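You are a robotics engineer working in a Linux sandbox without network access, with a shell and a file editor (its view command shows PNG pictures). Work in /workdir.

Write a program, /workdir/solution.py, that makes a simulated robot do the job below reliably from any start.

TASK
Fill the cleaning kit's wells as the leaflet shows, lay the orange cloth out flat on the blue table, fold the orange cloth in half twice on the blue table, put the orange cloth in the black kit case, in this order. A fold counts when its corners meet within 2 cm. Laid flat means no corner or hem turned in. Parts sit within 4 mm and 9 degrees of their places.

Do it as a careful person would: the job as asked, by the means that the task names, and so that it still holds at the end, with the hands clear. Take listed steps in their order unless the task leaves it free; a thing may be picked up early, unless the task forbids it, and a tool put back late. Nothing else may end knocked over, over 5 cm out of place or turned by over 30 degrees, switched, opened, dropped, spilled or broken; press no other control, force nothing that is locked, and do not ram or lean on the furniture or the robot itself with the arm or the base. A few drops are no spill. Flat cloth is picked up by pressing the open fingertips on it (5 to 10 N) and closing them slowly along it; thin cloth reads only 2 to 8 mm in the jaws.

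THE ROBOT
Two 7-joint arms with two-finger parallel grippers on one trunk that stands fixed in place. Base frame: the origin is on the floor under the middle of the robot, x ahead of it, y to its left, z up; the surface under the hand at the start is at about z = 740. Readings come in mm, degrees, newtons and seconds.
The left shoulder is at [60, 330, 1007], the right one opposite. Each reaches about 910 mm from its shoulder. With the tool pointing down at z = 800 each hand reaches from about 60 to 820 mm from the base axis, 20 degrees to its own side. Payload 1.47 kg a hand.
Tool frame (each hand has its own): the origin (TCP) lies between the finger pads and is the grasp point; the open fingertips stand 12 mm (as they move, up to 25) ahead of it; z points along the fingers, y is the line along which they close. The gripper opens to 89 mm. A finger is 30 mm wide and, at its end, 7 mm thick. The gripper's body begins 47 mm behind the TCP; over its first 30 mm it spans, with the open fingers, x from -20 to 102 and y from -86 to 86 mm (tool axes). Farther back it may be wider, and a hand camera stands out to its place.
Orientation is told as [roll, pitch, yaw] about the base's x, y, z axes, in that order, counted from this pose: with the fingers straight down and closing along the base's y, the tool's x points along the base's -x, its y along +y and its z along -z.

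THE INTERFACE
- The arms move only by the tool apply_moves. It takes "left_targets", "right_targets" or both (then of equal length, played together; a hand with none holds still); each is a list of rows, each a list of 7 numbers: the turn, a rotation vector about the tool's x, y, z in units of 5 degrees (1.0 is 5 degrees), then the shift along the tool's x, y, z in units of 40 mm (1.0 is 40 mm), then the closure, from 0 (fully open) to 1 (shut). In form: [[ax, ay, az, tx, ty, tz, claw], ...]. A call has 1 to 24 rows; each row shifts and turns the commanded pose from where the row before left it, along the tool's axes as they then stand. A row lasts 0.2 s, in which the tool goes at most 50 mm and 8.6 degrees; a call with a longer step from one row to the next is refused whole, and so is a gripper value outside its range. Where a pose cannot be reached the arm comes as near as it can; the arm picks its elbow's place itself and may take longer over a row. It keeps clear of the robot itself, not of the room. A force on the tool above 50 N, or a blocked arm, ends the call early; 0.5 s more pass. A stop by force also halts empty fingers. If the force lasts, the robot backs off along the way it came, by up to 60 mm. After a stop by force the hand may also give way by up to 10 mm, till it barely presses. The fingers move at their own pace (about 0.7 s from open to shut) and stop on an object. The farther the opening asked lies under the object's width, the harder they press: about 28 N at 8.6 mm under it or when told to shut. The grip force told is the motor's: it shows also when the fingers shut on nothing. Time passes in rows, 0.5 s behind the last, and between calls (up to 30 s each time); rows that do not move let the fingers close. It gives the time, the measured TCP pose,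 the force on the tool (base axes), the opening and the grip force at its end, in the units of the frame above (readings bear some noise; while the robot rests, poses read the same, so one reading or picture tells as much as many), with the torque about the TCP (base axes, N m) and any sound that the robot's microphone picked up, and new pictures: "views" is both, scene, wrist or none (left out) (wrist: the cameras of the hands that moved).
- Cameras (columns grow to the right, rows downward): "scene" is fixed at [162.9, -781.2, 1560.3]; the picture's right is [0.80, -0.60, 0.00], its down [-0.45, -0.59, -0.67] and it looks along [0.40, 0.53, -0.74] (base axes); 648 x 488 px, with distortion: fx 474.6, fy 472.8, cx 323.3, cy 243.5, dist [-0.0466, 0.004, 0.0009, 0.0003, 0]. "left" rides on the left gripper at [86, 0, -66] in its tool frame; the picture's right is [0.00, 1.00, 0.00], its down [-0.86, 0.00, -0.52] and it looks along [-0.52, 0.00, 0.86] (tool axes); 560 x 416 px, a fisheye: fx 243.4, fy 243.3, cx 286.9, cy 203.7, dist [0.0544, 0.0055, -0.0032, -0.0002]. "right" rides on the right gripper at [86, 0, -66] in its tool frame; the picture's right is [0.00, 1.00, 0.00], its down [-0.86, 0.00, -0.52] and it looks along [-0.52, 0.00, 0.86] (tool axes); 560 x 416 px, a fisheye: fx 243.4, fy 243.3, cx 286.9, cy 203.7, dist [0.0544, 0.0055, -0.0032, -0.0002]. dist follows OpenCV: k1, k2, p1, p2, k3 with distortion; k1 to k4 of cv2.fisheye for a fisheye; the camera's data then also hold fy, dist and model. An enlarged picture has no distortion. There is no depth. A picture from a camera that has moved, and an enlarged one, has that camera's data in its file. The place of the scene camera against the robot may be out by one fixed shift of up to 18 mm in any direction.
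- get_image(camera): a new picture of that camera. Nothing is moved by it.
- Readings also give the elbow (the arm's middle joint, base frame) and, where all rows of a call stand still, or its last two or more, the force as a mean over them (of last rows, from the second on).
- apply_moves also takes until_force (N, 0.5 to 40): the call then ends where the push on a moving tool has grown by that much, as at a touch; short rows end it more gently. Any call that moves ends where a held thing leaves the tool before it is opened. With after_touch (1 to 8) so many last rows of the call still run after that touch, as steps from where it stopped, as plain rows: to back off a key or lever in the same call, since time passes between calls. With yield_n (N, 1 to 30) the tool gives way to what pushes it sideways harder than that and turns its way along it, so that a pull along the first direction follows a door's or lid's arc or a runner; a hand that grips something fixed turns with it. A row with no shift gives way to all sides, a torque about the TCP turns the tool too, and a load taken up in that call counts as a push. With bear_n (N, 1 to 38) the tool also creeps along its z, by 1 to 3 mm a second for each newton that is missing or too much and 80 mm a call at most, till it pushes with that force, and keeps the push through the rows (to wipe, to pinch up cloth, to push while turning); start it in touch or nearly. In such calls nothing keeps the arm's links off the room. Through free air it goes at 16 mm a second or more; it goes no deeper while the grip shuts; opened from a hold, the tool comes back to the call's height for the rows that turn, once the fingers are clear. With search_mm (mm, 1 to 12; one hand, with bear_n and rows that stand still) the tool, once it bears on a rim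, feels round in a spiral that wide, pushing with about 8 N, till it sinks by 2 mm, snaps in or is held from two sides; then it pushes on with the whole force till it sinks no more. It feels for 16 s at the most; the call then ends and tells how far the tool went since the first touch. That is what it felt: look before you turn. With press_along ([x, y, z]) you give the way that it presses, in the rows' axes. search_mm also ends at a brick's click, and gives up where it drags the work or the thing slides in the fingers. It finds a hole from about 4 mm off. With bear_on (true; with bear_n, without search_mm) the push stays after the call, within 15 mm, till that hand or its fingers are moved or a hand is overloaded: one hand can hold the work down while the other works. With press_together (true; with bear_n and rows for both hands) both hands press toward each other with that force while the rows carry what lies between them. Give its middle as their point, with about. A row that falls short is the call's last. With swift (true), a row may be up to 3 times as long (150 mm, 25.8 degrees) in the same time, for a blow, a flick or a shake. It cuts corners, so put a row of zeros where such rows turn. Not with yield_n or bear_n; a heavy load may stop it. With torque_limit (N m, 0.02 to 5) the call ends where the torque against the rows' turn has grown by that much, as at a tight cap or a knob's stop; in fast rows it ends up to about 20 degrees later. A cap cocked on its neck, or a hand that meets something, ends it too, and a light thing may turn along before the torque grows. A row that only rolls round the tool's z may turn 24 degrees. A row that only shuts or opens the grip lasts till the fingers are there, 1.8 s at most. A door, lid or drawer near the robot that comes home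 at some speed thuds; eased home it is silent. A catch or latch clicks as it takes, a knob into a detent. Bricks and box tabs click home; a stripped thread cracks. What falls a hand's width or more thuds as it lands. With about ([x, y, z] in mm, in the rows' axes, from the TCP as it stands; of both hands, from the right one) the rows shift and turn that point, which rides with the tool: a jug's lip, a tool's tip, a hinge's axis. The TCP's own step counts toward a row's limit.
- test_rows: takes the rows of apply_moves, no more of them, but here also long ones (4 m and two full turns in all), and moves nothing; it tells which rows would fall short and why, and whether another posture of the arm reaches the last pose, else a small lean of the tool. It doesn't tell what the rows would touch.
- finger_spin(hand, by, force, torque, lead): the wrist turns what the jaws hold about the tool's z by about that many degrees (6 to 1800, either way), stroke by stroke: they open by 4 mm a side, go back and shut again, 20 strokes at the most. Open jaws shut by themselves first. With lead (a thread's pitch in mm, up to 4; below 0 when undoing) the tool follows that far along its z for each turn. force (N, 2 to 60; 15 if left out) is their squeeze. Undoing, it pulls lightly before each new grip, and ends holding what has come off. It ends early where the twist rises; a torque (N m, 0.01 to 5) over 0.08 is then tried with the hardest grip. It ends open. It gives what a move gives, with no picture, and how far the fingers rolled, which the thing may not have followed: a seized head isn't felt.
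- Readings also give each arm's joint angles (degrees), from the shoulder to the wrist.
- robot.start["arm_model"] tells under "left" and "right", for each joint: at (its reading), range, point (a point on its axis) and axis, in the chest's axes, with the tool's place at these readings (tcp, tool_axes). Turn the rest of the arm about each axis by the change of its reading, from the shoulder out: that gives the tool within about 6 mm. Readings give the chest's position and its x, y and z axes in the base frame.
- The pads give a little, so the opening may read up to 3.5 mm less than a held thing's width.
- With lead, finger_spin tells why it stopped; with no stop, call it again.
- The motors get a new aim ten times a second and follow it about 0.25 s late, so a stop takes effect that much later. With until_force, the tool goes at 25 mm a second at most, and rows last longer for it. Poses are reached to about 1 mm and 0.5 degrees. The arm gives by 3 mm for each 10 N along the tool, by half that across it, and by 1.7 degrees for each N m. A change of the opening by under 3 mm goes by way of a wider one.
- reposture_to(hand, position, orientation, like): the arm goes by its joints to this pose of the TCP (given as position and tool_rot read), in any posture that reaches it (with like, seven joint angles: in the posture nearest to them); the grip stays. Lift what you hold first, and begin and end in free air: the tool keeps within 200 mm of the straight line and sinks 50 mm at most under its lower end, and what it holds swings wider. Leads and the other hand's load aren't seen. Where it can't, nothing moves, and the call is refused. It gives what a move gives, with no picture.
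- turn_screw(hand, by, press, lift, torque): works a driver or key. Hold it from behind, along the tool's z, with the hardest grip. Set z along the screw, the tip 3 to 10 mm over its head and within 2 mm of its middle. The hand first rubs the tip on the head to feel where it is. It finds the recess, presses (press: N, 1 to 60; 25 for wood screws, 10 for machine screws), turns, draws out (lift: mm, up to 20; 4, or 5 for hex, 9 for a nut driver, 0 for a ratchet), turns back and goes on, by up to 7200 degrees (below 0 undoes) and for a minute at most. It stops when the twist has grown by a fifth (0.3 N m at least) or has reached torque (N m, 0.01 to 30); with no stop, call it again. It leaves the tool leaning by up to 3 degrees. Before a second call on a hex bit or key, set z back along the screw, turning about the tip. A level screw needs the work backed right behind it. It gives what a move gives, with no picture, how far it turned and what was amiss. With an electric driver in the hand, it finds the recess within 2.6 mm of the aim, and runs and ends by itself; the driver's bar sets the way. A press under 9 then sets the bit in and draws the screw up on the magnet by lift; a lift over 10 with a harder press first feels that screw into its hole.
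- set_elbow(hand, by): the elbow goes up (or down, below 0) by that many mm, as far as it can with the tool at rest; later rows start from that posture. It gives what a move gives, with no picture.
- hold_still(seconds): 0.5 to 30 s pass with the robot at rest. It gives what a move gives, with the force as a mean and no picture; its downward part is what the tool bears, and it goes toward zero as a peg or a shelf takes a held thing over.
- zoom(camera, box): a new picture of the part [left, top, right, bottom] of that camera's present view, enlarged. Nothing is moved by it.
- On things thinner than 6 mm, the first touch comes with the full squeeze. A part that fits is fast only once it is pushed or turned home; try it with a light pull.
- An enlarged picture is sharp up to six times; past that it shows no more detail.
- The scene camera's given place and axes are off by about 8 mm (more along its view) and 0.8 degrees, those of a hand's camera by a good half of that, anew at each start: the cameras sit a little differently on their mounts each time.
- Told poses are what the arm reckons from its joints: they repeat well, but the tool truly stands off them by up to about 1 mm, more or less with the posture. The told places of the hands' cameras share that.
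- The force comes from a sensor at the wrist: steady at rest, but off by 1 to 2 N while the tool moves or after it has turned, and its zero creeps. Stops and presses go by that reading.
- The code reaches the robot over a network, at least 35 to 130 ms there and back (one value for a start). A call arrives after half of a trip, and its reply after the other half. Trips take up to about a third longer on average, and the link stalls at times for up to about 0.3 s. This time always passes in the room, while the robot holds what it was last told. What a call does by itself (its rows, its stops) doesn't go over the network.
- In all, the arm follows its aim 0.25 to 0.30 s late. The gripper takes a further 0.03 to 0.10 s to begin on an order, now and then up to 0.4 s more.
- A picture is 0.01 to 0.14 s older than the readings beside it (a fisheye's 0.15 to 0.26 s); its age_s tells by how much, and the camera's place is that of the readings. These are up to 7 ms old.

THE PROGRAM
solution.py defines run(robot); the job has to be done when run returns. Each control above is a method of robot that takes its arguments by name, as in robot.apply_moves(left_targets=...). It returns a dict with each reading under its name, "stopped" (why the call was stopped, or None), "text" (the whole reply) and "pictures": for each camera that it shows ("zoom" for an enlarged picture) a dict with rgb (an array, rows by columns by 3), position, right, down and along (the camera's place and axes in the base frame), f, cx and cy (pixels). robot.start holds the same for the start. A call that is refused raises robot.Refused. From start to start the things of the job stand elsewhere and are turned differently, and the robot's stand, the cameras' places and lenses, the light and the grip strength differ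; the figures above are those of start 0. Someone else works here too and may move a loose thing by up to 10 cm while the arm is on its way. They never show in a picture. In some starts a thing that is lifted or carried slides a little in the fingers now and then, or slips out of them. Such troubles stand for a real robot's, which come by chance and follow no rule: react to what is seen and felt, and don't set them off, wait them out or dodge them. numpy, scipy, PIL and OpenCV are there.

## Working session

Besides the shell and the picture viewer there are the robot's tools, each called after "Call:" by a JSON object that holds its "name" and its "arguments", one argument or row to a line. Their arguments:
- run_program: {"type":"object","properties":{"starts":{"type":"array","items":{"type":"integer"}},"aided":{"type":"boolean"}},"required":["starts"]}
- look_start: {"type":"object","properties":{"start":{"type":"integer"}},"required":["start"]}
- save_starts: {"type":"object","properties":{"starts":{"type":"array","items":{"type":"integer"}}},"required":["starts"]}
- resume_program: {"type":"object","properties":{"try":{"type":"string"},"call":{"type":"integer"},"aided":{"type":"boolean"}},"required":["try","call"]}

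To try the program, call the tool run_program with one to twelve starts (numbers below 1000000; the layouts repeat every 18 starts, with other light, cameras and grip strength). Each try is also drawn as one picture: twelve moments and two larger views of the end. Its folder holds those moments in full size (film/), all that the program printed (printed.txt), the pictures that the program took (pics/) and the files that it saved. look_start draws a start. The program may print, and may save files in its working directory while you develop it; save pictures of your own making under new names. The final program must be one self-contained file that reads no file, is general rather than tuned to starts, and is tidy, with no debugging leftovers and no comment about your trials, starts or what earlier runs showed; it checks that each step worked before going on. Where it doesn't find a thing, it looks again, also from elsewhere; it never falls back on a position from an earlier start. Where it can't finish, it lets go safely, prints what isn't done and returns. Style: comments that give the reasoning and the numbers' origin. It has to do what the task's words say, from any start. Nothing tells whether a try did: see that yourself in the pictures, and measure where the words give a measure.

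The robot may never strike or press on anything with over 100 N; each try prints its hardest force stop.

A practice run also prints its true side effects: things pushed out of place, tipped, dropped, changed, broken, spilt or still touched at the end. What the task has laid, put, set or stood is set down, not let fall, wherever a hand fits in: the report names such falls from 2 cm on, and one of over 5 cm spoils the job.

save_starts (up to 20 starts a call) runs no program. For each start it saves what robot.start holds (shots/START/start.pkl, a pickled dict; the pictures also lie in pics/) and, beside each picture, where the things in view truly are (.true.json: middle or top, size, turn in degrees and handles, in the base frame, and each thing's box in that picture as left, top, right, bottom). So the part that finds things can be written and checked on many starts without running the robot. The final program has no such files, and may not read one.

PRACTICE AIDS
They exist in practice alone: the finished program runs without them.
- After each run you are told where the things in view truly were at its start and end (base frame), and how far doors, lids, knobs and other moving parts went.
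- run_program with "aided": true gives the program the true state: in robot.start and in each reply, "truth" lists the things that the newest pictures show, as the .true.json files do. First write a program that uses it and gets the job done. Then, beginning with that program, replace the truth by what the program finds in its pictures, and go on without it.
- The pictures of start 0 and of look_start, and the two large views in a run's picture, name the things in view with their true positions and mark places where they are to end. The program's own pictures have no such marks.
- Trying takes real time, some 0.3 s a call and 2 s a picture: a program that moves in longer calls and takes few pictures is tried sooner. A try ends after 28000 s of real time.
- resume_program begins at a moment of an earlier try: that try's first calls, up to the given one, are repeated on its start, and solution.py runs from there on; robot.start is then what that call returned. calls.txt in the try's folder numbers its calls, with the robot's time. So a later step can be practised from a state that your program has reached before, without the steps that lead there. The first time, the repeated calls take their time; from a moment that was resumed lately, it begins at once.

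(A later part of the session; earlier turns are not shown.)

```bash
cd /workdir; wc -l src/*.py; cat build.sh
```

```text
  280 src/p1_base.py
  215 src/p2_eyes.py
  378 src/p3_kit.py
  658 src/p4_cloth.py
   44 src/p5_run.py
 1575 total
#!/bin/bash
cd /workdir; cat src/p[1-5]_*.py > dev/sol.py
if [ "$1" = final ]; then cp dev/sol.py solution.py; else cat dev/sol.py $1 dev/shim.py > solution.py; fi
python3 -m py_compile solution.py; python3 -m pyflakes dev/sol.py 2>/dev/null; wc -l dev/sol.py
```

```bash
cd /workdir; cat src/p4_cloth.py
```

```text
# ------------------------------------------------------------------------ seeing the cloth

SIDE = 297.0  # of the square cloth, measured lying flat
FAR, LEFT, NEAR, RIGHT = range(4)  # its sides

# A place to pinch: a point of the edge, the way into the cloth, how much it looks like a
# corner (0 to 1), and how far along the outline it lies.
Spot = namedtuple('Spot', 'xy inward quality along', defaults=[1.0, 0])


def bell(value, width):
    return np.exp(-0.5 * (value / width) ** 2)


class Hem(namedtuple('Hem', 'left right length score', defaults=[1.0])):
    """Its two ends are spots, named as they lie once the hem faces the robot."""

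    def swing(self):
        """Its angle to the table's near edge."""
        return wrap(heading(self.left.xy - self.right.xy) - 90)


def aligned(pics, grid):
    """Shift each camera so that the bare table coincides: postures leave errors of up to 3 mm."""
    matches = [(i, j, table_matches(pics[i], pics[j], grid)) for i, j in combinations(range(len(pics)), 2)]

    def moved(shifts):
        return [remounted(pic, shift) for pic, shift in zip(pics, shifts.reshape(-1, 6))]

    def misfit(shifts):
        now = moved(shifts)
        prior = shifts.reshape(-1, 6) / [3, 3, 3, 0.5, 0.5, 0.5]
        return np.concatenate([mismatch(now[i], now[j], pairs) for i, j, pairs in matches] + [prior.ravel()])

    return moved(robust_fit(misfit, np.zeros(6 * len(pics))))


def largest_patch(mask):
    contours, _ = cv2.findContours(mask.astype(np.uint8), cv2.RETR_EXTERNAL, cv2.CHAIN_APPROX_NONE)
    return max(contours, key=cv2.contourArea, default=None)


def evenly(loop):
    """A closed curve resampled to points 1 mm apart in plan."""
    loop = np.vstack([loop, loop[:1]])
    run_length = np.append(0, np.cumsum(norm(np.diff(loop[:, :2], axis=0))))
    return np.column_stack([np.interp(np.arange(run_length[-1]), run_length, column) for column in loop.T])


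class Shape:
    """The cloth's outline, anticlockwise, with each point's height over the table."""

    def __init__(self, pics, grid):
        depths = []  # for each picture, how deep each place on the table lies in the cloth's silhouette
        for pic in pics:
            contour = largest_patch(grid.share(pic, 'orange') > 0.5)
            mask = cv2.drawContours(np.zeros(grid.xy.shape[:2], np.uint8), [contour], 0, 1, -1)
            inner, outer = (cv2.distanceTransform(m, cv2.DIST_L2, 5) for m in (mask, 1 - mask))
            depths.append(cv2.GaussianBlur(inner - outer - mask + 0.5, (0, 0), 1))
        loop = evenly(gaussian_filter1d(grid.point(contour[:, 0, ::-1]), 1.2, axis=0, mode='wrap'))
        # A point's height is the one at which it lies on the other silhouettes' edges too.
        heights = np.arange(-3, 70, 0.5)
        pixels = project(pics[-1], at(loop, TABLE_Z))
        trials = np.array([on_plane(pics[-1], pixels, TABLE_Z + height) for height in heights])
        misses = sum(np.minimum(abs(grid.read(depth, on_plane(pic, project(pic, trials), TABLE_Z)[..., :2]) - 0.5), 8)
                     for pic, depth in zip(pics[:-1], depths))
        best = (gaussian_filter1d(misses, 3, axis=1, mode='wrap') + 0.02 * heights[:, None]).argmin(0)
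        height = gaussian_filter1d(heights[best], 1.5, mode='wrap')
        points = evenly(on_plane(pics[-1], pixels, TABLE_Z + height[:, None]))
        self.xy, self.height = points[:, :2], points[:, 2] - TABLE_Z
        self.polygon = self.xy.astype(np.float32)
        moments = cv2.moments(self.polygon)
        self.area = moments['m00']
        self.middle = np.array([moments['m10'], moments['m01']]) / self.area

    def depth(self, xy):
        return cv2.pointPolygonTest(self.polygon, (float(xy[0]), float(xy[1])), True)

    def edges(self, first, last):
        """For every point, the stretch from `first` to `last` mm further on: its start, its
        way, and how much it looks like a hem, which is straight and lies on the table."""
        steps = np.linspace(first, last, 13).astype(int)
        points = np.array([np.roll(self.xy, -step, 0) for step in steps])
        way = unit(points[-1] - points[0])
        stray = abs(cross(points - points[0], way)).max(0)
        height = np.median([np.roll(self.height, -step) for step in steps], 0)
        return points[0], way, bell(stray, 5) * (0.25 + 0.75 * bell(np.maximum(height - 3, 0), 6))

    def corners(self):
        """Likely corners, best first. A creased tip is blunt, so hems that stop short count too."""
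        found = []
        for short, trust in ((4, 1.0), (14, 0.85), (26, 0.7)):
            (a, way_a, hem_a), (b, way_b, hem_b) = (self.edges(s * short, s * (short + 36)) for s in (1, -1))
            sine = np.maximum(cross(way_a, way_b), 0.3)
            angle = np.degrees(np.arctan2(cross(way_a, way_b), np.sum(way_a * way_b, 1))) % 360
            back_a, back_b = cross(a - b, way_b) / sine, cross(a - b, way_a) / sine
            quality = trust * hem_a * hem_b * bell(angle - 90, 15) * bell(back_a - back_b, 15)
            found += map(Spot, a - way_a * back_a[:, None], unit(way_a + way_b), quality, range(len(a)))
        spots = []
        for spot in sorted((s for s in found if s.quality > 0.005), key=lambda s: -s.quality):
            if all(abs(wrap(spot.along - other.along, len(self.xy))) > 45 for other in spots):
                spots.append(spot)
        return spots

    def hems(self):
        """The stretches of the outline that look like a hem or a part of one."""
        corners, found = self.corners(), []
        for first, last in permutations(corners, 2):
            length = (last.along - first.along) % len(self.xy)
            points = np.roll(self.xy, -first.along, 0)[:length]
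            low = np.mean(np.roll(self.height, -first.along)[:length] < 5)  # a folded edge stands higher
            # Blunt tips and pleats shorten the outline between them, but nothing lengthens it.
            fit = bell(min(length - SIDE + 15, 0), 60) * bell(max(length - SIDE, 0), 15)
            if norm(first.xy - last.xy) > 170 and abs(cross(points - first.xy, unit(last.xy - first.xy))).max() < 70:
                found.append(Hem(first, last, length, first.quality * last.quality * fit * min(0.3 + 1.5 * low, 1)))
        for corner in corners:
            for sense in (1, -1):
                end = self.hem_end(corner, sense)
                if end:
                    length = norm(end.xy - corner.xy)
                    found.append(Hem(*(corner, end)[::sense], length, 0.6 * corner.quality ** 2 * length / SIDE))
        return found

    def hem_end(self, corner, sense):
        """Where the hem from this corner ends at a fold, if two hands have room on it till there."""
        points = np.take(self.xy, corner.along + sense * np.arange(int(SIDE)), 0, mode='wrap')
        ways = unit(points[14:] - points[:-14])
        bends = sense * cross(ways[:-14], ways[14:])
        sharp = np.flatnonzero(abs(bends[20:]) > 0.4) + 20
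        if not len(sharp) or sharp[0] < 128 or bends[sharp[0]] < 0:
            return None
        end = sharp[0] + 14 + bends[sharp[0]:][:16].argmax()
        spot = Spot(points[end], turned(unit(points[end - 45] - points[end - 5]), -45 * sense))
        return spot if self.depth(spot.xy + 55 * spot.inward) > 15 else None

    def inner_spots(self):
        """Spots 52 inside the corners and, for when none can be had, inside the rest of the outline."""
        inward = left_of(unit(np.roll(self.xy, -15, 0) - np.roll(self.xy, 15, 0)))
        rest = [Spot(self.xy[i], inward[i], norm(self.xy[i] - self.middle) / 5000) for i in range(0, len(inward), 25)]
        spots = [spot._replace(xy=spot.xy + 52 * spot.inward) for spot in self.corners() + rest]
        return [spot for spot in spots if self.depth(spot.xy) > 15] + [Spot(self.middle, inward[0], 0.001)]

    def quad(self):
        """Where the four best straight edges meet: far left, near left, near right, far right."""
        corners = cv2.boxPoints(cv2.minAreaRect(self.polygon)).astype(float)
        corners = np.array(sorted(corners, key=lambda c: heading(c - self.middle) % 360))
        for _ in range(2):
            lines = []
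            for a, b in zip(corners, np.roll(corners, -1, 0)):
                probes = a + np.outer(np.linspace(0.14, 0.86, 30), b - a)
                nearest = self.polygon[norm(self.xy - probes[:, None]).argmin(1)]
                way, point = cv2.fitLine(nearest, cv2.DIST_HUBER, 0, 0.01, 0.01).reshape(2, 2)
                lines.append([*left_of(way), left_of(way) @ point])
            pairs = np.stack([np.roll(lines, 1, 0), lines], 1)
            corners = np.array([np.linalg.lstsq(pair[:, :2], pair[:, 2], rcond=None)[0] for pair in pairs], float)
        return corners

    def sides(self):
        """The lengths of the far, left, near and right sides."""
        corners = self.quad()
        return norm(corners - np.roll(corners, 1, 0))

    def lacks(self):
        """How far the cloth stops short of each corner of its quad."""
        return -np.array([self.depth(corner) for corner in self.quad()])

    def is_flat(self):
        """The smallest tip that turns in lacks 13 mm, the narrowest hem 20."""
        return self.area > 0.96 * SIDE ** 2 and self.sides().min() > SIDE - 12 and self.lacks().max() < 11


def near_edge(pics, grid, guess):
    """The x at which the blue begins, or the guess if the pictures don't show it."""
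    found = []
    for pic in pics:
        blue, seen = grid.share(pic, 'table'), grid.seen(pic) & (grid.share(pic, 'orange') < 0.5)
        rows = np.flatnonzero(abs(grid.xy[:, 0, 0] - guess) < 20)
        if len(rows) > 35:
            clear = seen[rows].all(0) & (blue[rows[:3]].max(0) < 0.1) & (blue[rows[-3:]].min(0) > 0.9)
            found += list(grid.xy[rows[-1], 0, 0] + 0.5 - blue[rows].sum(0)[clear])
    return float(np.median(found)) if len(found) > 60 else guess


def cloth_in(pic, grid):
    """The middle of the cloth as the picture shows it and whether all of it is in view, or None."""
    contour = largest_patch(grid.share(pic, 'orange') > 0.5)
    if contour is None or cv2.contourArea(contour) * grid.cell ** 2 < 2000:
        return None
    rows, cols = contour[:, 0, ::-1].T
    in_view = cv2.erode(grid.seen(pic).astype(np.uint8), disc(3), borderValue=0)
    points = grid.xy[rows, cols]
    return (points.min(0) + points.max(0)) / 2, bool(in_view[rows, cols].all())


# ---------------------------------------------------------------------- handling the cloth

class Cloth:
    """Lays the cloth flat, folds it and stows it."""
    GAP = 55.0  # jaws before a pinch
    OVERHANG = 20.0  # so much stands out level over the table's edge; any more of it droops

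    def __init__(self, arms, eyes, table, case, seen):
        self.arms, self.eyes, self.table, self.case = arms, eyes, table, case
        self.clearance = table.clearance(case)
        # The work is done at the table's near edge, in a lane where the right hand has 100
        # beside the case and the left wrist stays 300 from its own shoulder.
        beside = case.point(outline(0, CASE_HALF)[0])[:, 1].max() + 100 + SIDE / 2
        lane = self.clearance[:, abs(table.grid.xy[0, :, 1] - beside) < SIDE]
        seen_edge = np.median(table.grid.xy[(lane > 40).argmax(0), 0, 0]) - 40
        self.edge = self.feel_edge(seen_edge, max(beside, 260) - SIDE / 2 + 20)
        self.place = np.array([self.edge + 40 + SIDE / 2, max(beside, 375 - self.edge / 2)])
        self.where = self.place if seen is None else seen
        self.open_way = np.zeros(2)  # from the folded cloth's middle to where its corners lie
        self.missed = []  # where the fingers have closed on nothing since the cloth was last lifted

    def feel_edge(self, x, y):
        """Touch the table's edge, seen at about x, with the side of a finger, which is 30 wide."""
        arms, hand = self.arms, 'right'
        for away in (30, 60):
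            start = by_tips(hand, (x - away, y), -18, 180, (0, 45))
            self.lean_right(start)
            arms.travel({hand: start + [0, 0, 45, 0, 0, 0]}, gaps={hand: 6})
            found = (not arms.feel({hand: start}, step=10, until_force=6)
                     and arms.feel({hand: arms.shifted(hand, (140, 0))}, step=1.25, until_force=3))
            edge = arms.tips(hand)[0] + 15
            arms.move({hand: [arms.shifted(hand, (-12, 0)), arms.shifted(hand, (-12, 0), 80)]}, step=15)
            if found:
                return edge
        raise Setback("the table's edge is not where it was seen")

    def lean_right(self, q):
        """Bring the right hand near a pose at the edge. Rows alone may flip its wrist and drop the elbow."""
        with suppress(self.arms.robot.Refused):
            self.arms.reposture('right', q + [40, -130, TABLE_Z + 210 - q[2], 0, 0, 0], [45, -15, 5, 150, 90, 25, -35])

    def look(self, hand='left', half=270.0, height=450.0):
        """Find the cloth's outline, beginning where it was last."""
        self.arms.park(OTHER[hand])
        elsewhere = [self.place + (0, y) for y in (0, 280, -250)]
        for _ in range(6):
            pics = self.eyes.views(hand, self.where, half, height)
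            grid = Grid(self.where, half + 60)
            found = [cloth_in(pic, grid) for pic in pics]
            if all(f and f[1] for f in found):
                pics = aligned(pics, grid)
                error = near_edge(pics, grid, self.edge) - self.edge  # up to 6, and a fold would double it
                shape = Shape([dict(pic, position=pic['position'] - (error, 0, 0)) for pic in pics], grid)
                self.where = shape.middle
                return shape
            if any(found):
                self.where = np.mean([f[0] for f in found if f], 0)
            elif elsewhere:
                self.where = elsewhere.pop(0)
            half, height = 330.0, 450.0
        raise Setback('the orange cloth is not to be seen')

    # ---- pinching and letting go

    def pluck(self, hand, xy, yaw):
        """Draw up a ridge between both fingers, which takes the top layer alone."""
        force = self.press({hand: by_tips(hand, xy, 12, yaw, gap=self.GAP)}, self.GAP, 7)
        self.arms.grip({hand: 0}, rows=12, bear_n=force)
        self.arms.grip({hand: 0})
        self.check_hold([hand])

    def holds(self, hand):
        return self.arms.opening[hand] < 1 and self.arms.gap(hand) > 0.7  # one layer reads 1.5 or more

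    def check_hold(self, hands):
        if not all(map(self.holds, hands)):
            raise Setback('the cloth is not in the fingers')

    def carry(self, paths, **options):
        self.arms.move(paths, **options)
        self.check_hold(paths)

    def drop(self):
        """After a setback, lower what is still held onto the table, let go and back out."""
        arms = self.arms
        hands = list(filter(self.holds, HANDS))
        for hand in HANDS:
            if hand not in hands:
                self.back_out(hand)
        if hands:
            held = np.mean([arms.tcp(hand) for hand in hands], 0)
< truncated lines 288-412 >
...[1:]}, step=25)
        arms.grip({hand: self.GAP}, rows=3)
        arms.move({hand: arms.shifted(hand, (-10, 0), 70)}, step=20)
        self.where = self.place + (50, 0)

    def has_room(self, xy):
        return self.table.grid.read(self.clearance, [xy])[0] > 25 and self.case.distance(xy) > 50

    def lay_by_hem(self, hem, shape):
        """Hang the cloth from a hem and draw it over the table's edge, which wipes out pleats.

        A part of a hem will do, for the hem at right angles to it then comes to lie whole.
        The cloth is turned over, so a tip that was tucked under can be stroked out afterward.
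        """
        ends = dict(zip(HANDS, self.pull(hem, self.place[1] + SIDE / 2)))
        self.get_ready(ends)
        if not self.take(ends, 1 if shape.area > 0.9 * SIDE ** 2 else 3):
            raise Setback('the hem is not in the fingers')
        starts = {hand: self.arms.tips(hand)[:2] for hand in HANDS}
        # Ahead, up, roll, lean inward and lean back; the last keeps the right wrist from straightening and flipping.
        stops = ((60, 70, 45, 56, 10), (150, 120, 90, 58, 22), (150, 330, 90, 55, 25), (-8, 330, 90, 55, 25),
                 (-8, 255, 90, 55, 25), (35, 190, 90, 55, 25), (190, 90, 120, 56, 10), (290, 40, 160, 50, 0),
                 (350, 14, 175, 45, 0))
        off_lane = np.mean(list(starts.values()), 0)[1] - self.place[1]
        self.carry({hand: [by_tips(hand, starts[hand] + (x, -2 * side - off_lane * (number > 1)), z,
                                   180 + side * roll, (-back, -side * lean))
                           for number, (x, z, roll, lean, back) in enumerate(stops)]
                    for hand, side in SIDEWAYS.items()}, step=22)
        self.where = self.place
        self.withdraw(HANDS)

    # ---- working at the table's edge

    def slide(self, paths, gap):
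        """Bear on the cloth under the paths' first poses and follow them; the cloth goes along."""
        arms = self.arms
        force = self.press({hand: path[0] for hand, path in paths.items()}, gap, 5)
        arms.feel({hand: path[1:] + arms.pose(hand) - path[0] for hand, path in paths.items()},
                  step=12, turn=4, bear_n=force)
        arms.move({hand: arms.shifted(hand, z=60) for hand in paths}, step=20)

    def push(self, xy, goal, angle):
        """Slide and turn the cloth with the open fingers of one hand."""
        self.arms.park('right')
        q = by_tips('left', xy, 12, mid_yaw('left', xy) - angle / 2, gap=MAX_GAP)
        self.slide({'left': np.array([q, q + [*(goal - xy), 0, angle, 0, 0]])}, MAX_GAP)
        self.where = goal

    def pulling(self, hem, y):
        """Paths that draw a hem's ends over the table's edge with the left one at y, and where they end.

        Each hand bears on the diagonal of its corner and turns that corner square to the edge.
        """
        middle, width, angle = (hem.left.xy + hem.right.xy) / 2, norm(hem.left.xy - hem.right.xy), hem.swing()
        straight = max(width, min(hem.length, SIDE) - 6)
        goal, paths = np.array([self.edge - self.OVERHANG, y - straight / 2]), {}
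        inset, lean = np.interp(width, [120, 220], [48, 62]), np.interp(width, [120, 220], [28, 12])
        for hand, spot in zip(HANDS, hem):
            side, path = SIDEWAYS[hand], []
            twist = wrap(heading(spot.inward) + 45 * side - angle)
            for rest in (1, 2 / 3, 1 / 3, 0):
                outward = side * direction(90 + rest * angle)
                corner = goal + rest * (middle - goal) + outward * (straight + rest * (width - straight)) / 2
                turn = rest * (angle + twist)
                xy = corner + inset * direction(turn - 45 * side)
                back = np.interp(norm(xy - SHOULDER[hand][:2]), [190, 270], [16, 0])  # or the elbow is bent to its stop
                path.append(by_tips(hand, xy, 12, 180 + turn, -lean * outward - (back, 0)))
            paths[hand] = np.array(path)
        return paths, goal + np.outer([1, -1], [0, straight / 2])

    def can_pull(self, hem):
        """Beyond 55 degrees one arm is in the other's way."""
        paths, _ = self.pulling(hem, self.place[1])
        return abs(hem.swing()) < 55 and all(stretch(hand, path[0]) < 615 and self.has_room(path[0, :2])
                                             for hand, path in paths.items())

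    def pull(self, hem, y):
        """Slide the cloth by the ends of a hem, as a single layer buckles ahead of a finger."""
        paths, corners = self.pulling(hem, y)
        self.slide(paths, 6)
        self.where = corners.mean(0) + (SIDE / 2, 0)
        return corners

    def take_at_edge(self, shape, side, hands=HANDS):
        """Slide the cloth till that side juts out over the near edge, and take its ends.

        The jaws bend the hems up, which draws the far corners along by up to 20. Gives the
        corners as they lay before that, and the far ones' shift in x.
        """
        corners, layers = np.roll(shape.quad(), NEAR - side, 0), round(SIDE ** 2 / shape.area)
        lengths = norm(corners[[1, 2]] - corners[[0, 3]])
        # Four layers droop less, and the shortest of them has to come between the jaws too.
        goal = np.array([self.edge - self.OVERHANG - 6 * (layers > 2), self.place[1] + SIDE / 2 * ('left' in hands)])
        self.open_way = unit((-1, -1))
        for slack in (4, 5, 6, 7, 8, 8):
            near_left = np.array([goal[0], corners[1, 1]]) if abs(corners[1, 1] - goal[1]) < 30 else goal
            if max(norm(corners[1] - near_left), abs(corners[2, 0] - goal[0])) > slack:
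                angle = wrap(heading(corners[1] - corners[2]) - 90)
                if layers == 1:
                    hem = Hem(Spot(corners[1], direction(angle - 45)), Spot(corners[2], direction(angle + 45)), 0)
                    self.pull(hem, near_left[1])
                else:
                    self.push(corners.mean(0), near_left + turned(corners.mean(0) - corners[1], -angle), -angle)
            else:
                ends, grid = {hand: corners[1 + HANDS.index(hand)] for hand in hands}, Grid(corners[::3].mean(0), 180)
                self.get_ready(ends)
                before = self.far_edge(grid)
                if self.take(ends, layers):
                    shifts = np.ma.masked_outside(self.far_edge(grid) - before, -30, 30)
                    if shifts.count() < 80:  # an arm hides it
                        return corners, np.zeros(2)
                    line = siegelslopes(shifts.compressed(), grid.xy[0, ~shifts.mask, 1])
                    return corners, np.polyval(list(line), corners[::3, 1])
            now = self.look(half=220, height=380)
            if now.area < 0.9 * shape.area:
                break
            # What droops is foreshortened, so the near corners are measured off from the far ones.
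            corners = now.quad()
            ways = corners[[1, 2]] - corners[[0, 3]]
            corners[1:3] = corners[[0, 3]] + unit(ways) * np.maximum(lengths, norm(ways))[:, None]
        raise Setback("the cloth could not be taken at the table's edge")

    def far_edge(self, grid):
        """For each of the grid's columns, the row at which the scene camera sees orange give way to blue.

        That camera's place is off by up to 40, so only a change between two such looks tells anything.
        """
        rgb = grid.draw(self.eyes.zoom('scene', at(grid.xy[::40, ::40].reshape(-1, 2), TABLE_Z))).astype(int)
        warmth = rgb[..., 0] - rgb[..., 2]
        border = np.minimum(warmth[:-8], -warmth[8:]) > 20
        return np.ma.array(np.indices(border.shape)[0], mask=~border).max(0)

    def lower_finger(self, hand, corner, gap, depth, away, z):
        """The pose with the lower fingertip so far in from the corner, off the table's edge and up."""
        way, rise = np.array([0, -SIDEWAYS[hand]]), gap / 2 * np.sqrt(0.5)
        return by_tips(hand, (self.edge - 17 - away, corner[1]) + way * (depth + rise), z + rise, 180, 45 * way, gap)

    def get_ready(self, corners):
        """Hold the hands open over their corners.

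        The wider the jaws, the higher the upper finger passes over the cloth; but on a
        short side two of them would meet.
        """
        if 'left' not in corners:
            self.arms.park('left')
        gap = 56.0 if 0 < np.ptp([corner[1] for corner in corners.values()]) < 210 else MAX_GAP
        poses = {hand: self.lower_finger(hand, corner, gap, -19, 8, 45) for hand, corner in corners.items()}
        self.lean_right(poses['right'])
        self.arms.travel(poses, gaps=dict.fromkeys(corners, gap))

    def take(self, corners, layers):
        """Close the jaws on both faces of the overhang, reaching 26 in from each hand's corner.

        Tells whether the cloth lies flat between the jaws; if not, they let go again.
        """
        arms, wide = self.arms, self.arms.opening['right']
        ways = {hand: np.array([0, -SIDEWAYS[hand]]) for hand in corners}
        free = {hand: arms.force(hand) for hand in corners}

        def go(stops, step):
            arms.move({hand: [self.lower_finger(hand, corners[hand], *stop) for stop in stops] for hand in corners},
                      step=step, gaps=dict.fromkeys(corners, stops[-1][0]))

        closing = [(gap, 26 + layers // 4 * 3, 0, 2 - 11 * gap / wide) for gap in np.linspace(wide, 0, 4)]
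        # Once the finger touches, it only moves up and outward, or it would roll the corner under.
        go([(wide, -19, 8, -34), (wide, 32, 0, -34), (wide, 27, 5, -16), closing[0]], 10)
        go(closing[1:], 1.8)
        arms.grip(dict.fromkeys(corners, 0))
        for _ in range(3):  # closing pulls the cloth taut between two hands, whose arms give 0.7 mm a newton
            pull = min((arms.force(hand) - free[hand])[:2] @ way for hand, way in ways.items())
            if pull > 1.5 and len(ways) == 2:
                arms.move({hand: arms.shifted(hand, 0.6 * pull * way) for hand, way in ways.items()})
        flat = all(0.7 < arms.gap(hand) < 2.5 + 1.5 * layers for hand in corners)
        if not flat:
            go(closing[-2::-1], 3)
            go([(wide, 6, 4, 0), (wide, -19, 8, 5), (wide, -19, 8, 55)], 10)
        return flat

    def withdraw(self, hands, by=30.0):
        """Raise the upper finger alone, then draw the lower one out from under the cloth.

        A folded edge springs open to some 15 mm and would stay caught in narrower jaws.
        """
        arms, gap = self.arms, 40.0
        backs = {hand: -unit(arms.pose(hand)[4:]) for hand in hands}
        rise = (gap - 6) / 2 * np.sqrt(0.5)
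        arms.feel({hand: arms.shifted(hand, -rise * back, rise) for hand, back in backs.items()},
                  step=2.5, gaps=dict.fromkeys(hands, gap))
        arms.move({hand: [arms.shifted(hand, by * back, 10), arms.shifted(hand, (by + 10) * back, 80)]
                   for hand, back in backs.items()}, step=10)

    def fold(self, shape, side, slides_on):
        """Turn one side over onto the opposite one. Once let go, it slides on by so much."""
        lengths = np.roll(shape.sides(), NEAR - side)[[LEFT, RIGHT]].clip(SIDE - 1, SIDE + 10)
        corners, drawn = self.take_at_edge(shape, side)
        far, paths = corners[::3], {}
        width = norm(far[0] - far[1])
        # Fitted to measured folds: a corner that draws nothing along has slipped in the jaws instead,
        # and a draw on one side swings the far hem toward that side.
        aside = np.mean(far - corners[1:3], 0)[1] + 180 * (drawn[1] - drawn[0]) / width - slides_on[1]
        for hand, near_x, far_x in zip(HANDS, far[:, 0] - lengths, far[:, 0] + 0.7 * drawn.mean()):
            start, sign = self.arms.tips(hand)[:2], SIDEWAYS[hand]
            end = np.array([far_x - (start[0] - near_x) - slides_on[0], start[1] + aside - sign])
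            paths[hand] = []
            for share in np.linspace(0, 1, 13)[1:]:
                cosine, sine = direction(180 * share)
                xy = start + (end - start) * (1 - cosine) / 2 - (0, 2 * sign * sine)
                # The arc comes in flat: a fold that has rolled past the middle stays there and leaves a pleat.
                z = 2 + 14 * share + 95 * sine ** (1 if share < 0.5 else 1.5)
                back = np.interp(share, [0, 0.25, 0.5, 0.75], [0, 14, 10, 0])  # as in lay_by_hem
                lean = (-back, -sign * (45 + 14 * sine))
                paths[hand].append(by_tips(hand, xy, z, 180 + 175 * sign * share, lean))
        self.carry(paths, step=18)
        self.where, self.open_way = np.average(corners, 0, [2, 1, 1, 2]), unit((1, -1))
        self.withdraw(HANDS)
        folded = self.look(half=210, height=330)
        # The upper half hides the lower corners, so their distance is told from the outline: what
        # it lands aside adds to the width, and half of what it lands short adds to the depth.
        # The limits leave some 5 of the 20 allowed for the layers' height and for stowing.
        excess = folded.sides() - [width, SIDE / 2] * 2
        beyond = np.max(folded.quad()[::3, 0] - far[:, 0] - drawn)
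        standing = np.percentile(folded.height[norm(folded.xy - folded.quad()[3]).argsort()[:60]], 90)
        if max(excess.max() - 8, -excess.min() - 12, beyond - 9, folded.lacks().max() - 12, standing - 16) > 0:
            raise Setback('the corners do not meet')
        return folded

    def stow(self, shape):
        """Hang the packet from its four open corners, which keeps them together, and trail it into the tray."""
        hand = 'right'
        self.take_at_edge(shape, RIGHT, [hand])
        xy = self.arms.tips(hand)[:2]
        lift = ((25, 60, 30, 8), (75, 140, 75, 22), (110, 240, 90, 40))  # along the diagonal, up, roll and swing
        self.carry({hand: [by_tips(hand, xy + shift, z, 180 - roll + swing, 45 * direction(90 + swing))
                           for shift, z, roll, swing in lift]}, step=15)
        tray, skew = self.case.point(TRAY_MIDDLE), wrap(self.case.yaw, 90)
        # It hangs 200 long, so at 195 its closed corner touches down in the tray's far right corner.
        stops = [by_tips(hand, tray + turned(xy, skew), z, yaw + skew, 45 * direction(450 - yaw + skew))
                 for xy, z, yaw in (((80, -66), 240, 225), ((80, -66), 195, 225), ((18, -22), 135, 215),
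                                    ((-40, 16), 70, 195), ((-73, 37), 18, 182))]
        self.carry({hand: [by_tips(hand, tray + (40, 150), 250, 160, (-42, 15)), stops[0]]}, step=25)
        self.carry({hand: stops[1:]}, step=10)
        self.where, self.open_way = tray, unit((-1, 1))
        self.withdraw([hand], 26)
        packet = self.look(hand, half=150, height=330)
        outside = abs(turned(packet.xy - tray, -self.case.yaw)).max() > TRAY_HALF + 4
        if outside or abs(packet.sides() - SIDE / 2 + 5).max() > 22 or packet.lacks()[1] > 10:
            raise Setback('the cloth does not lie folded in the tray')
```

```bash
cd /workdir; sed -n 283,416p src/p4_cloth.py
```

```text
        for hand in HANDS:
            if hand not in hands:
                self.back_out(hand)
        if hands:
            held = np.mean([arms.tcp(hand) for hand in hands], 0)
            self.where = held[:2]
            if held[2] > TABLE_Z + 100 and (held[0] < self.edge + 60 or self.case.distance(held[:2]) < 120):
                self.where = self.place  # it hangs up to 420 long, beside the table or over the case
                arms.feel({hand: arms.shifted(hand, self.place - held[:2], TABLE_Z + 420 - held[2]) for hand in hands})
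            arms.feel({hand: arms.shifted(hand, z=min(TABLE_Z + 65 - arms.tcp(hand)[2], 0)) for hand in hands},
                      step=25, until_force=8)
            arms.grip(dict.fromkeys(hands, self.GAP))
            for hand in hands:
                self.back_out(hand)

    def back_out(self, hand):
        """Open the hand, draw it back along its fingers and park it."""
        arms = self.arms
        arms.grip({hand: max(arms.opening[hand], self.GAP)})
        if arms.tcp(hand)[2] < TABLE_Z + 100:
            arms.feel({hand: arms.pose(hand) - [*70 * arms.axes(hand)[:, 2], 0, 0, 0]}, step=15)
        arms.park(hand)

    # ---- laying flat

    def lay_flat(self, folded):
        """Look, make the move that suits what is seen, and so on till the cloth lies flat."""
        done = ['hem'] * 4 if folded else ['']  # a doubled hem looks like a single one
        for _ in range(60):
            shape = self.look()
            lacks, share = shape.lacks(), shape.area / SIDE ** 2
            hem = max(shape.hems(), key=lambda h: h.score * bell(h.swing(), 280), default=None)
            stuck = done.count('hem') > (3 if share > 0.55 else 1) or done[-2:] == ['turn'] * 2
            try:
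                if self.case.distance(shape.middle) < 60:
                    done.append('fetch')
                    self.fetch(shape)
                elif shape.xy[:, 0].min() < self.edge + 5 and done[-1] != 'back':
                    done.append('back')
                    self.draw_back(shape)
                elif share > 0.9 and done[-1] != 'smooth' and 8 < lacks.max() < 35:
                    done.append('smooth')
                    self.smooth(shape)
                elif shape.is_flat():
                    return shape
                elif not hem or hem.score < 0.12 or share < 0.3 or stuck:
                    done = ['one'] * (1 + done.count('one') * ('hem' not in done))
                    self.lay_by_one(shape, (len(done) - 1) % 5)
                elif self.can_pull(hem):
                    done.append('hem')
                    self.lay_by_hem(hem, shape)
                else:
                    done.append('turn')
                    self.push(shape.middle, self.place + (60, -20), -hem.swing())
            except Setback as setback:
                print(f'laying the cloth flat: {setback}')
                self.drop()
        raise Setback('the cloth does not lie flat')

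    def spots(self, shape):
        """Places to pluck. A folded cloth only falls open if it is hung from where its corners lie."""
        spots, way, self.open_way = shape.inner_spots(), self.open_way, np.zeros(2)
        return [spot for spot in spots if unit(spot.xy - shape.middle) @ way > 0.8] or spots

    def fetch(self, shape):
        """Bring the cloth back from the case."""
        def from_walls(xy):
            in_tray = TRAY_HALF - abs(turned(xy - self.case.point(TRAY_MIDDLE), -self.case.yaw)).max()
            return max(in_tray, self.case.distance(xy))

        self.arms.park('left')
        self.pluck('right', max((spot.xy for spot in self.spots(shape)), key=from_walls), 180)
        self.carry({'right': self.arms.shifted('right', z=390)}, step=25)
        self.drop()

    def draw_back(self, shape):
        """Draw the cloth from the table's edge by its far part."""
        xy = shape.middle + (0.55 * (shape.xy[:, 0].max() - shape.middle[0]), 0)
        self.push(xy, xy + (self.edge + 55 - shape.xy[:, 0].min(), 0), 0)
        self.where = self.where + shape.middle - xy

    def smooth(self, shape):
        """Stroke out the tips that stand up or lie turned over.

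        The inner finger pins the cloth; a lean of 4 lets the outer one skim it as the jaws open.
        """
        arms, hand = self.arms, 'left'
        for corner, lack in zip(shape.quad(), shape.lacks()):
            if 8 < lack < 35:
                outward, gap = unit(corner - shape.middle), max(2 * lack + 15, 52)
                yaw = closing_along(hand, corner, outward)
                start, end = (by_tips(hand, corner - outward * (gap - g / 2), 12 + g * 0.035, yaw, 4 * outward, g)
                              for g in (6, gap))
                force = self.press({hand: start}, 6, 6)
                arms.feel({hand: arms.pose(hand) + end - start}, step=2, gaps={hand: gap}, bear_n=force)
                arms.grip({hand: gap})
                arms.move({hand: arms.shifted(hand, z=50)}, step=20)

    def press(self, poses, gap, force):
        """Bear on the cloth from poses that are 12 over it. Gives the force to keep asking for."""
        arms = self.arms
        arms.travel({hand: q + [0, 0, 28, 0, 0, 0] for hand, q in poses.items()}, gaps=dict.fromkeys(poses, gap))
        arms.move(poses, step=10)
        return arms.bear(poses, force)

    def lay_by_one(self, shape, in_vain):
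        """Hang the cloth from near one corner and draw it over the table's edge.

        As a rule that lays the opposite corner open, with half of each of its hems. A cloth
        that stays rolled up does so from either end, so each try in vain favours its flanks.
        """
        arms, hand = self.arms, 'left'
        across = np.linalg.eigh(np.cov(shape.xy.T))[1][:, 0]

        def merit(spot):
            lean = by_tips(hand, spot.xy, 0, 180)[4:]  # a lean lifts one finger off the cloth
            flank = (unit(spot.xy - shape.middle) @ across) ** 4 + 0.3 ** in_vain
            misses = sum(norm(spot.xy - xy) < 30 for xy in self.missed)
            return spot.quality * bell(norm(lean), 6) * flank * 0.1 ** misses * self.has_room(spot.xy)

        spot = max(self.spots(shape), key=merit)
        if not merit(spot):
            raise Setback('no part of the cloth can be pinched')
        self.missed.append(spot.xy)
        self.pluck(hand, spot.xy, closing_along(hand, spot.xy, spot.inward))
        self.missed.clear()
        path = [by_tips(hand, (self.edge + x, self.place[1] + 10), z, ABREAST[hand], (lean, 0))
                for x, z, lean in ((170, 410, 0), (-12, 410, -15), (-12, 280, -15), (250, 110, 0), (400, 30, 0))]
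        self.carry({hand: [arms.shifted(hand, z=150), path[0]]}, step=35)
        self.carry({hand: path[1:]}, step=25)
        arms.grip({hand: self.GAP}, rows=3)
        arms.move({hand: arms.shifted(hand, (-10, 0), 70)}, step=20)
        self.where = self.place + (50, 0)
```

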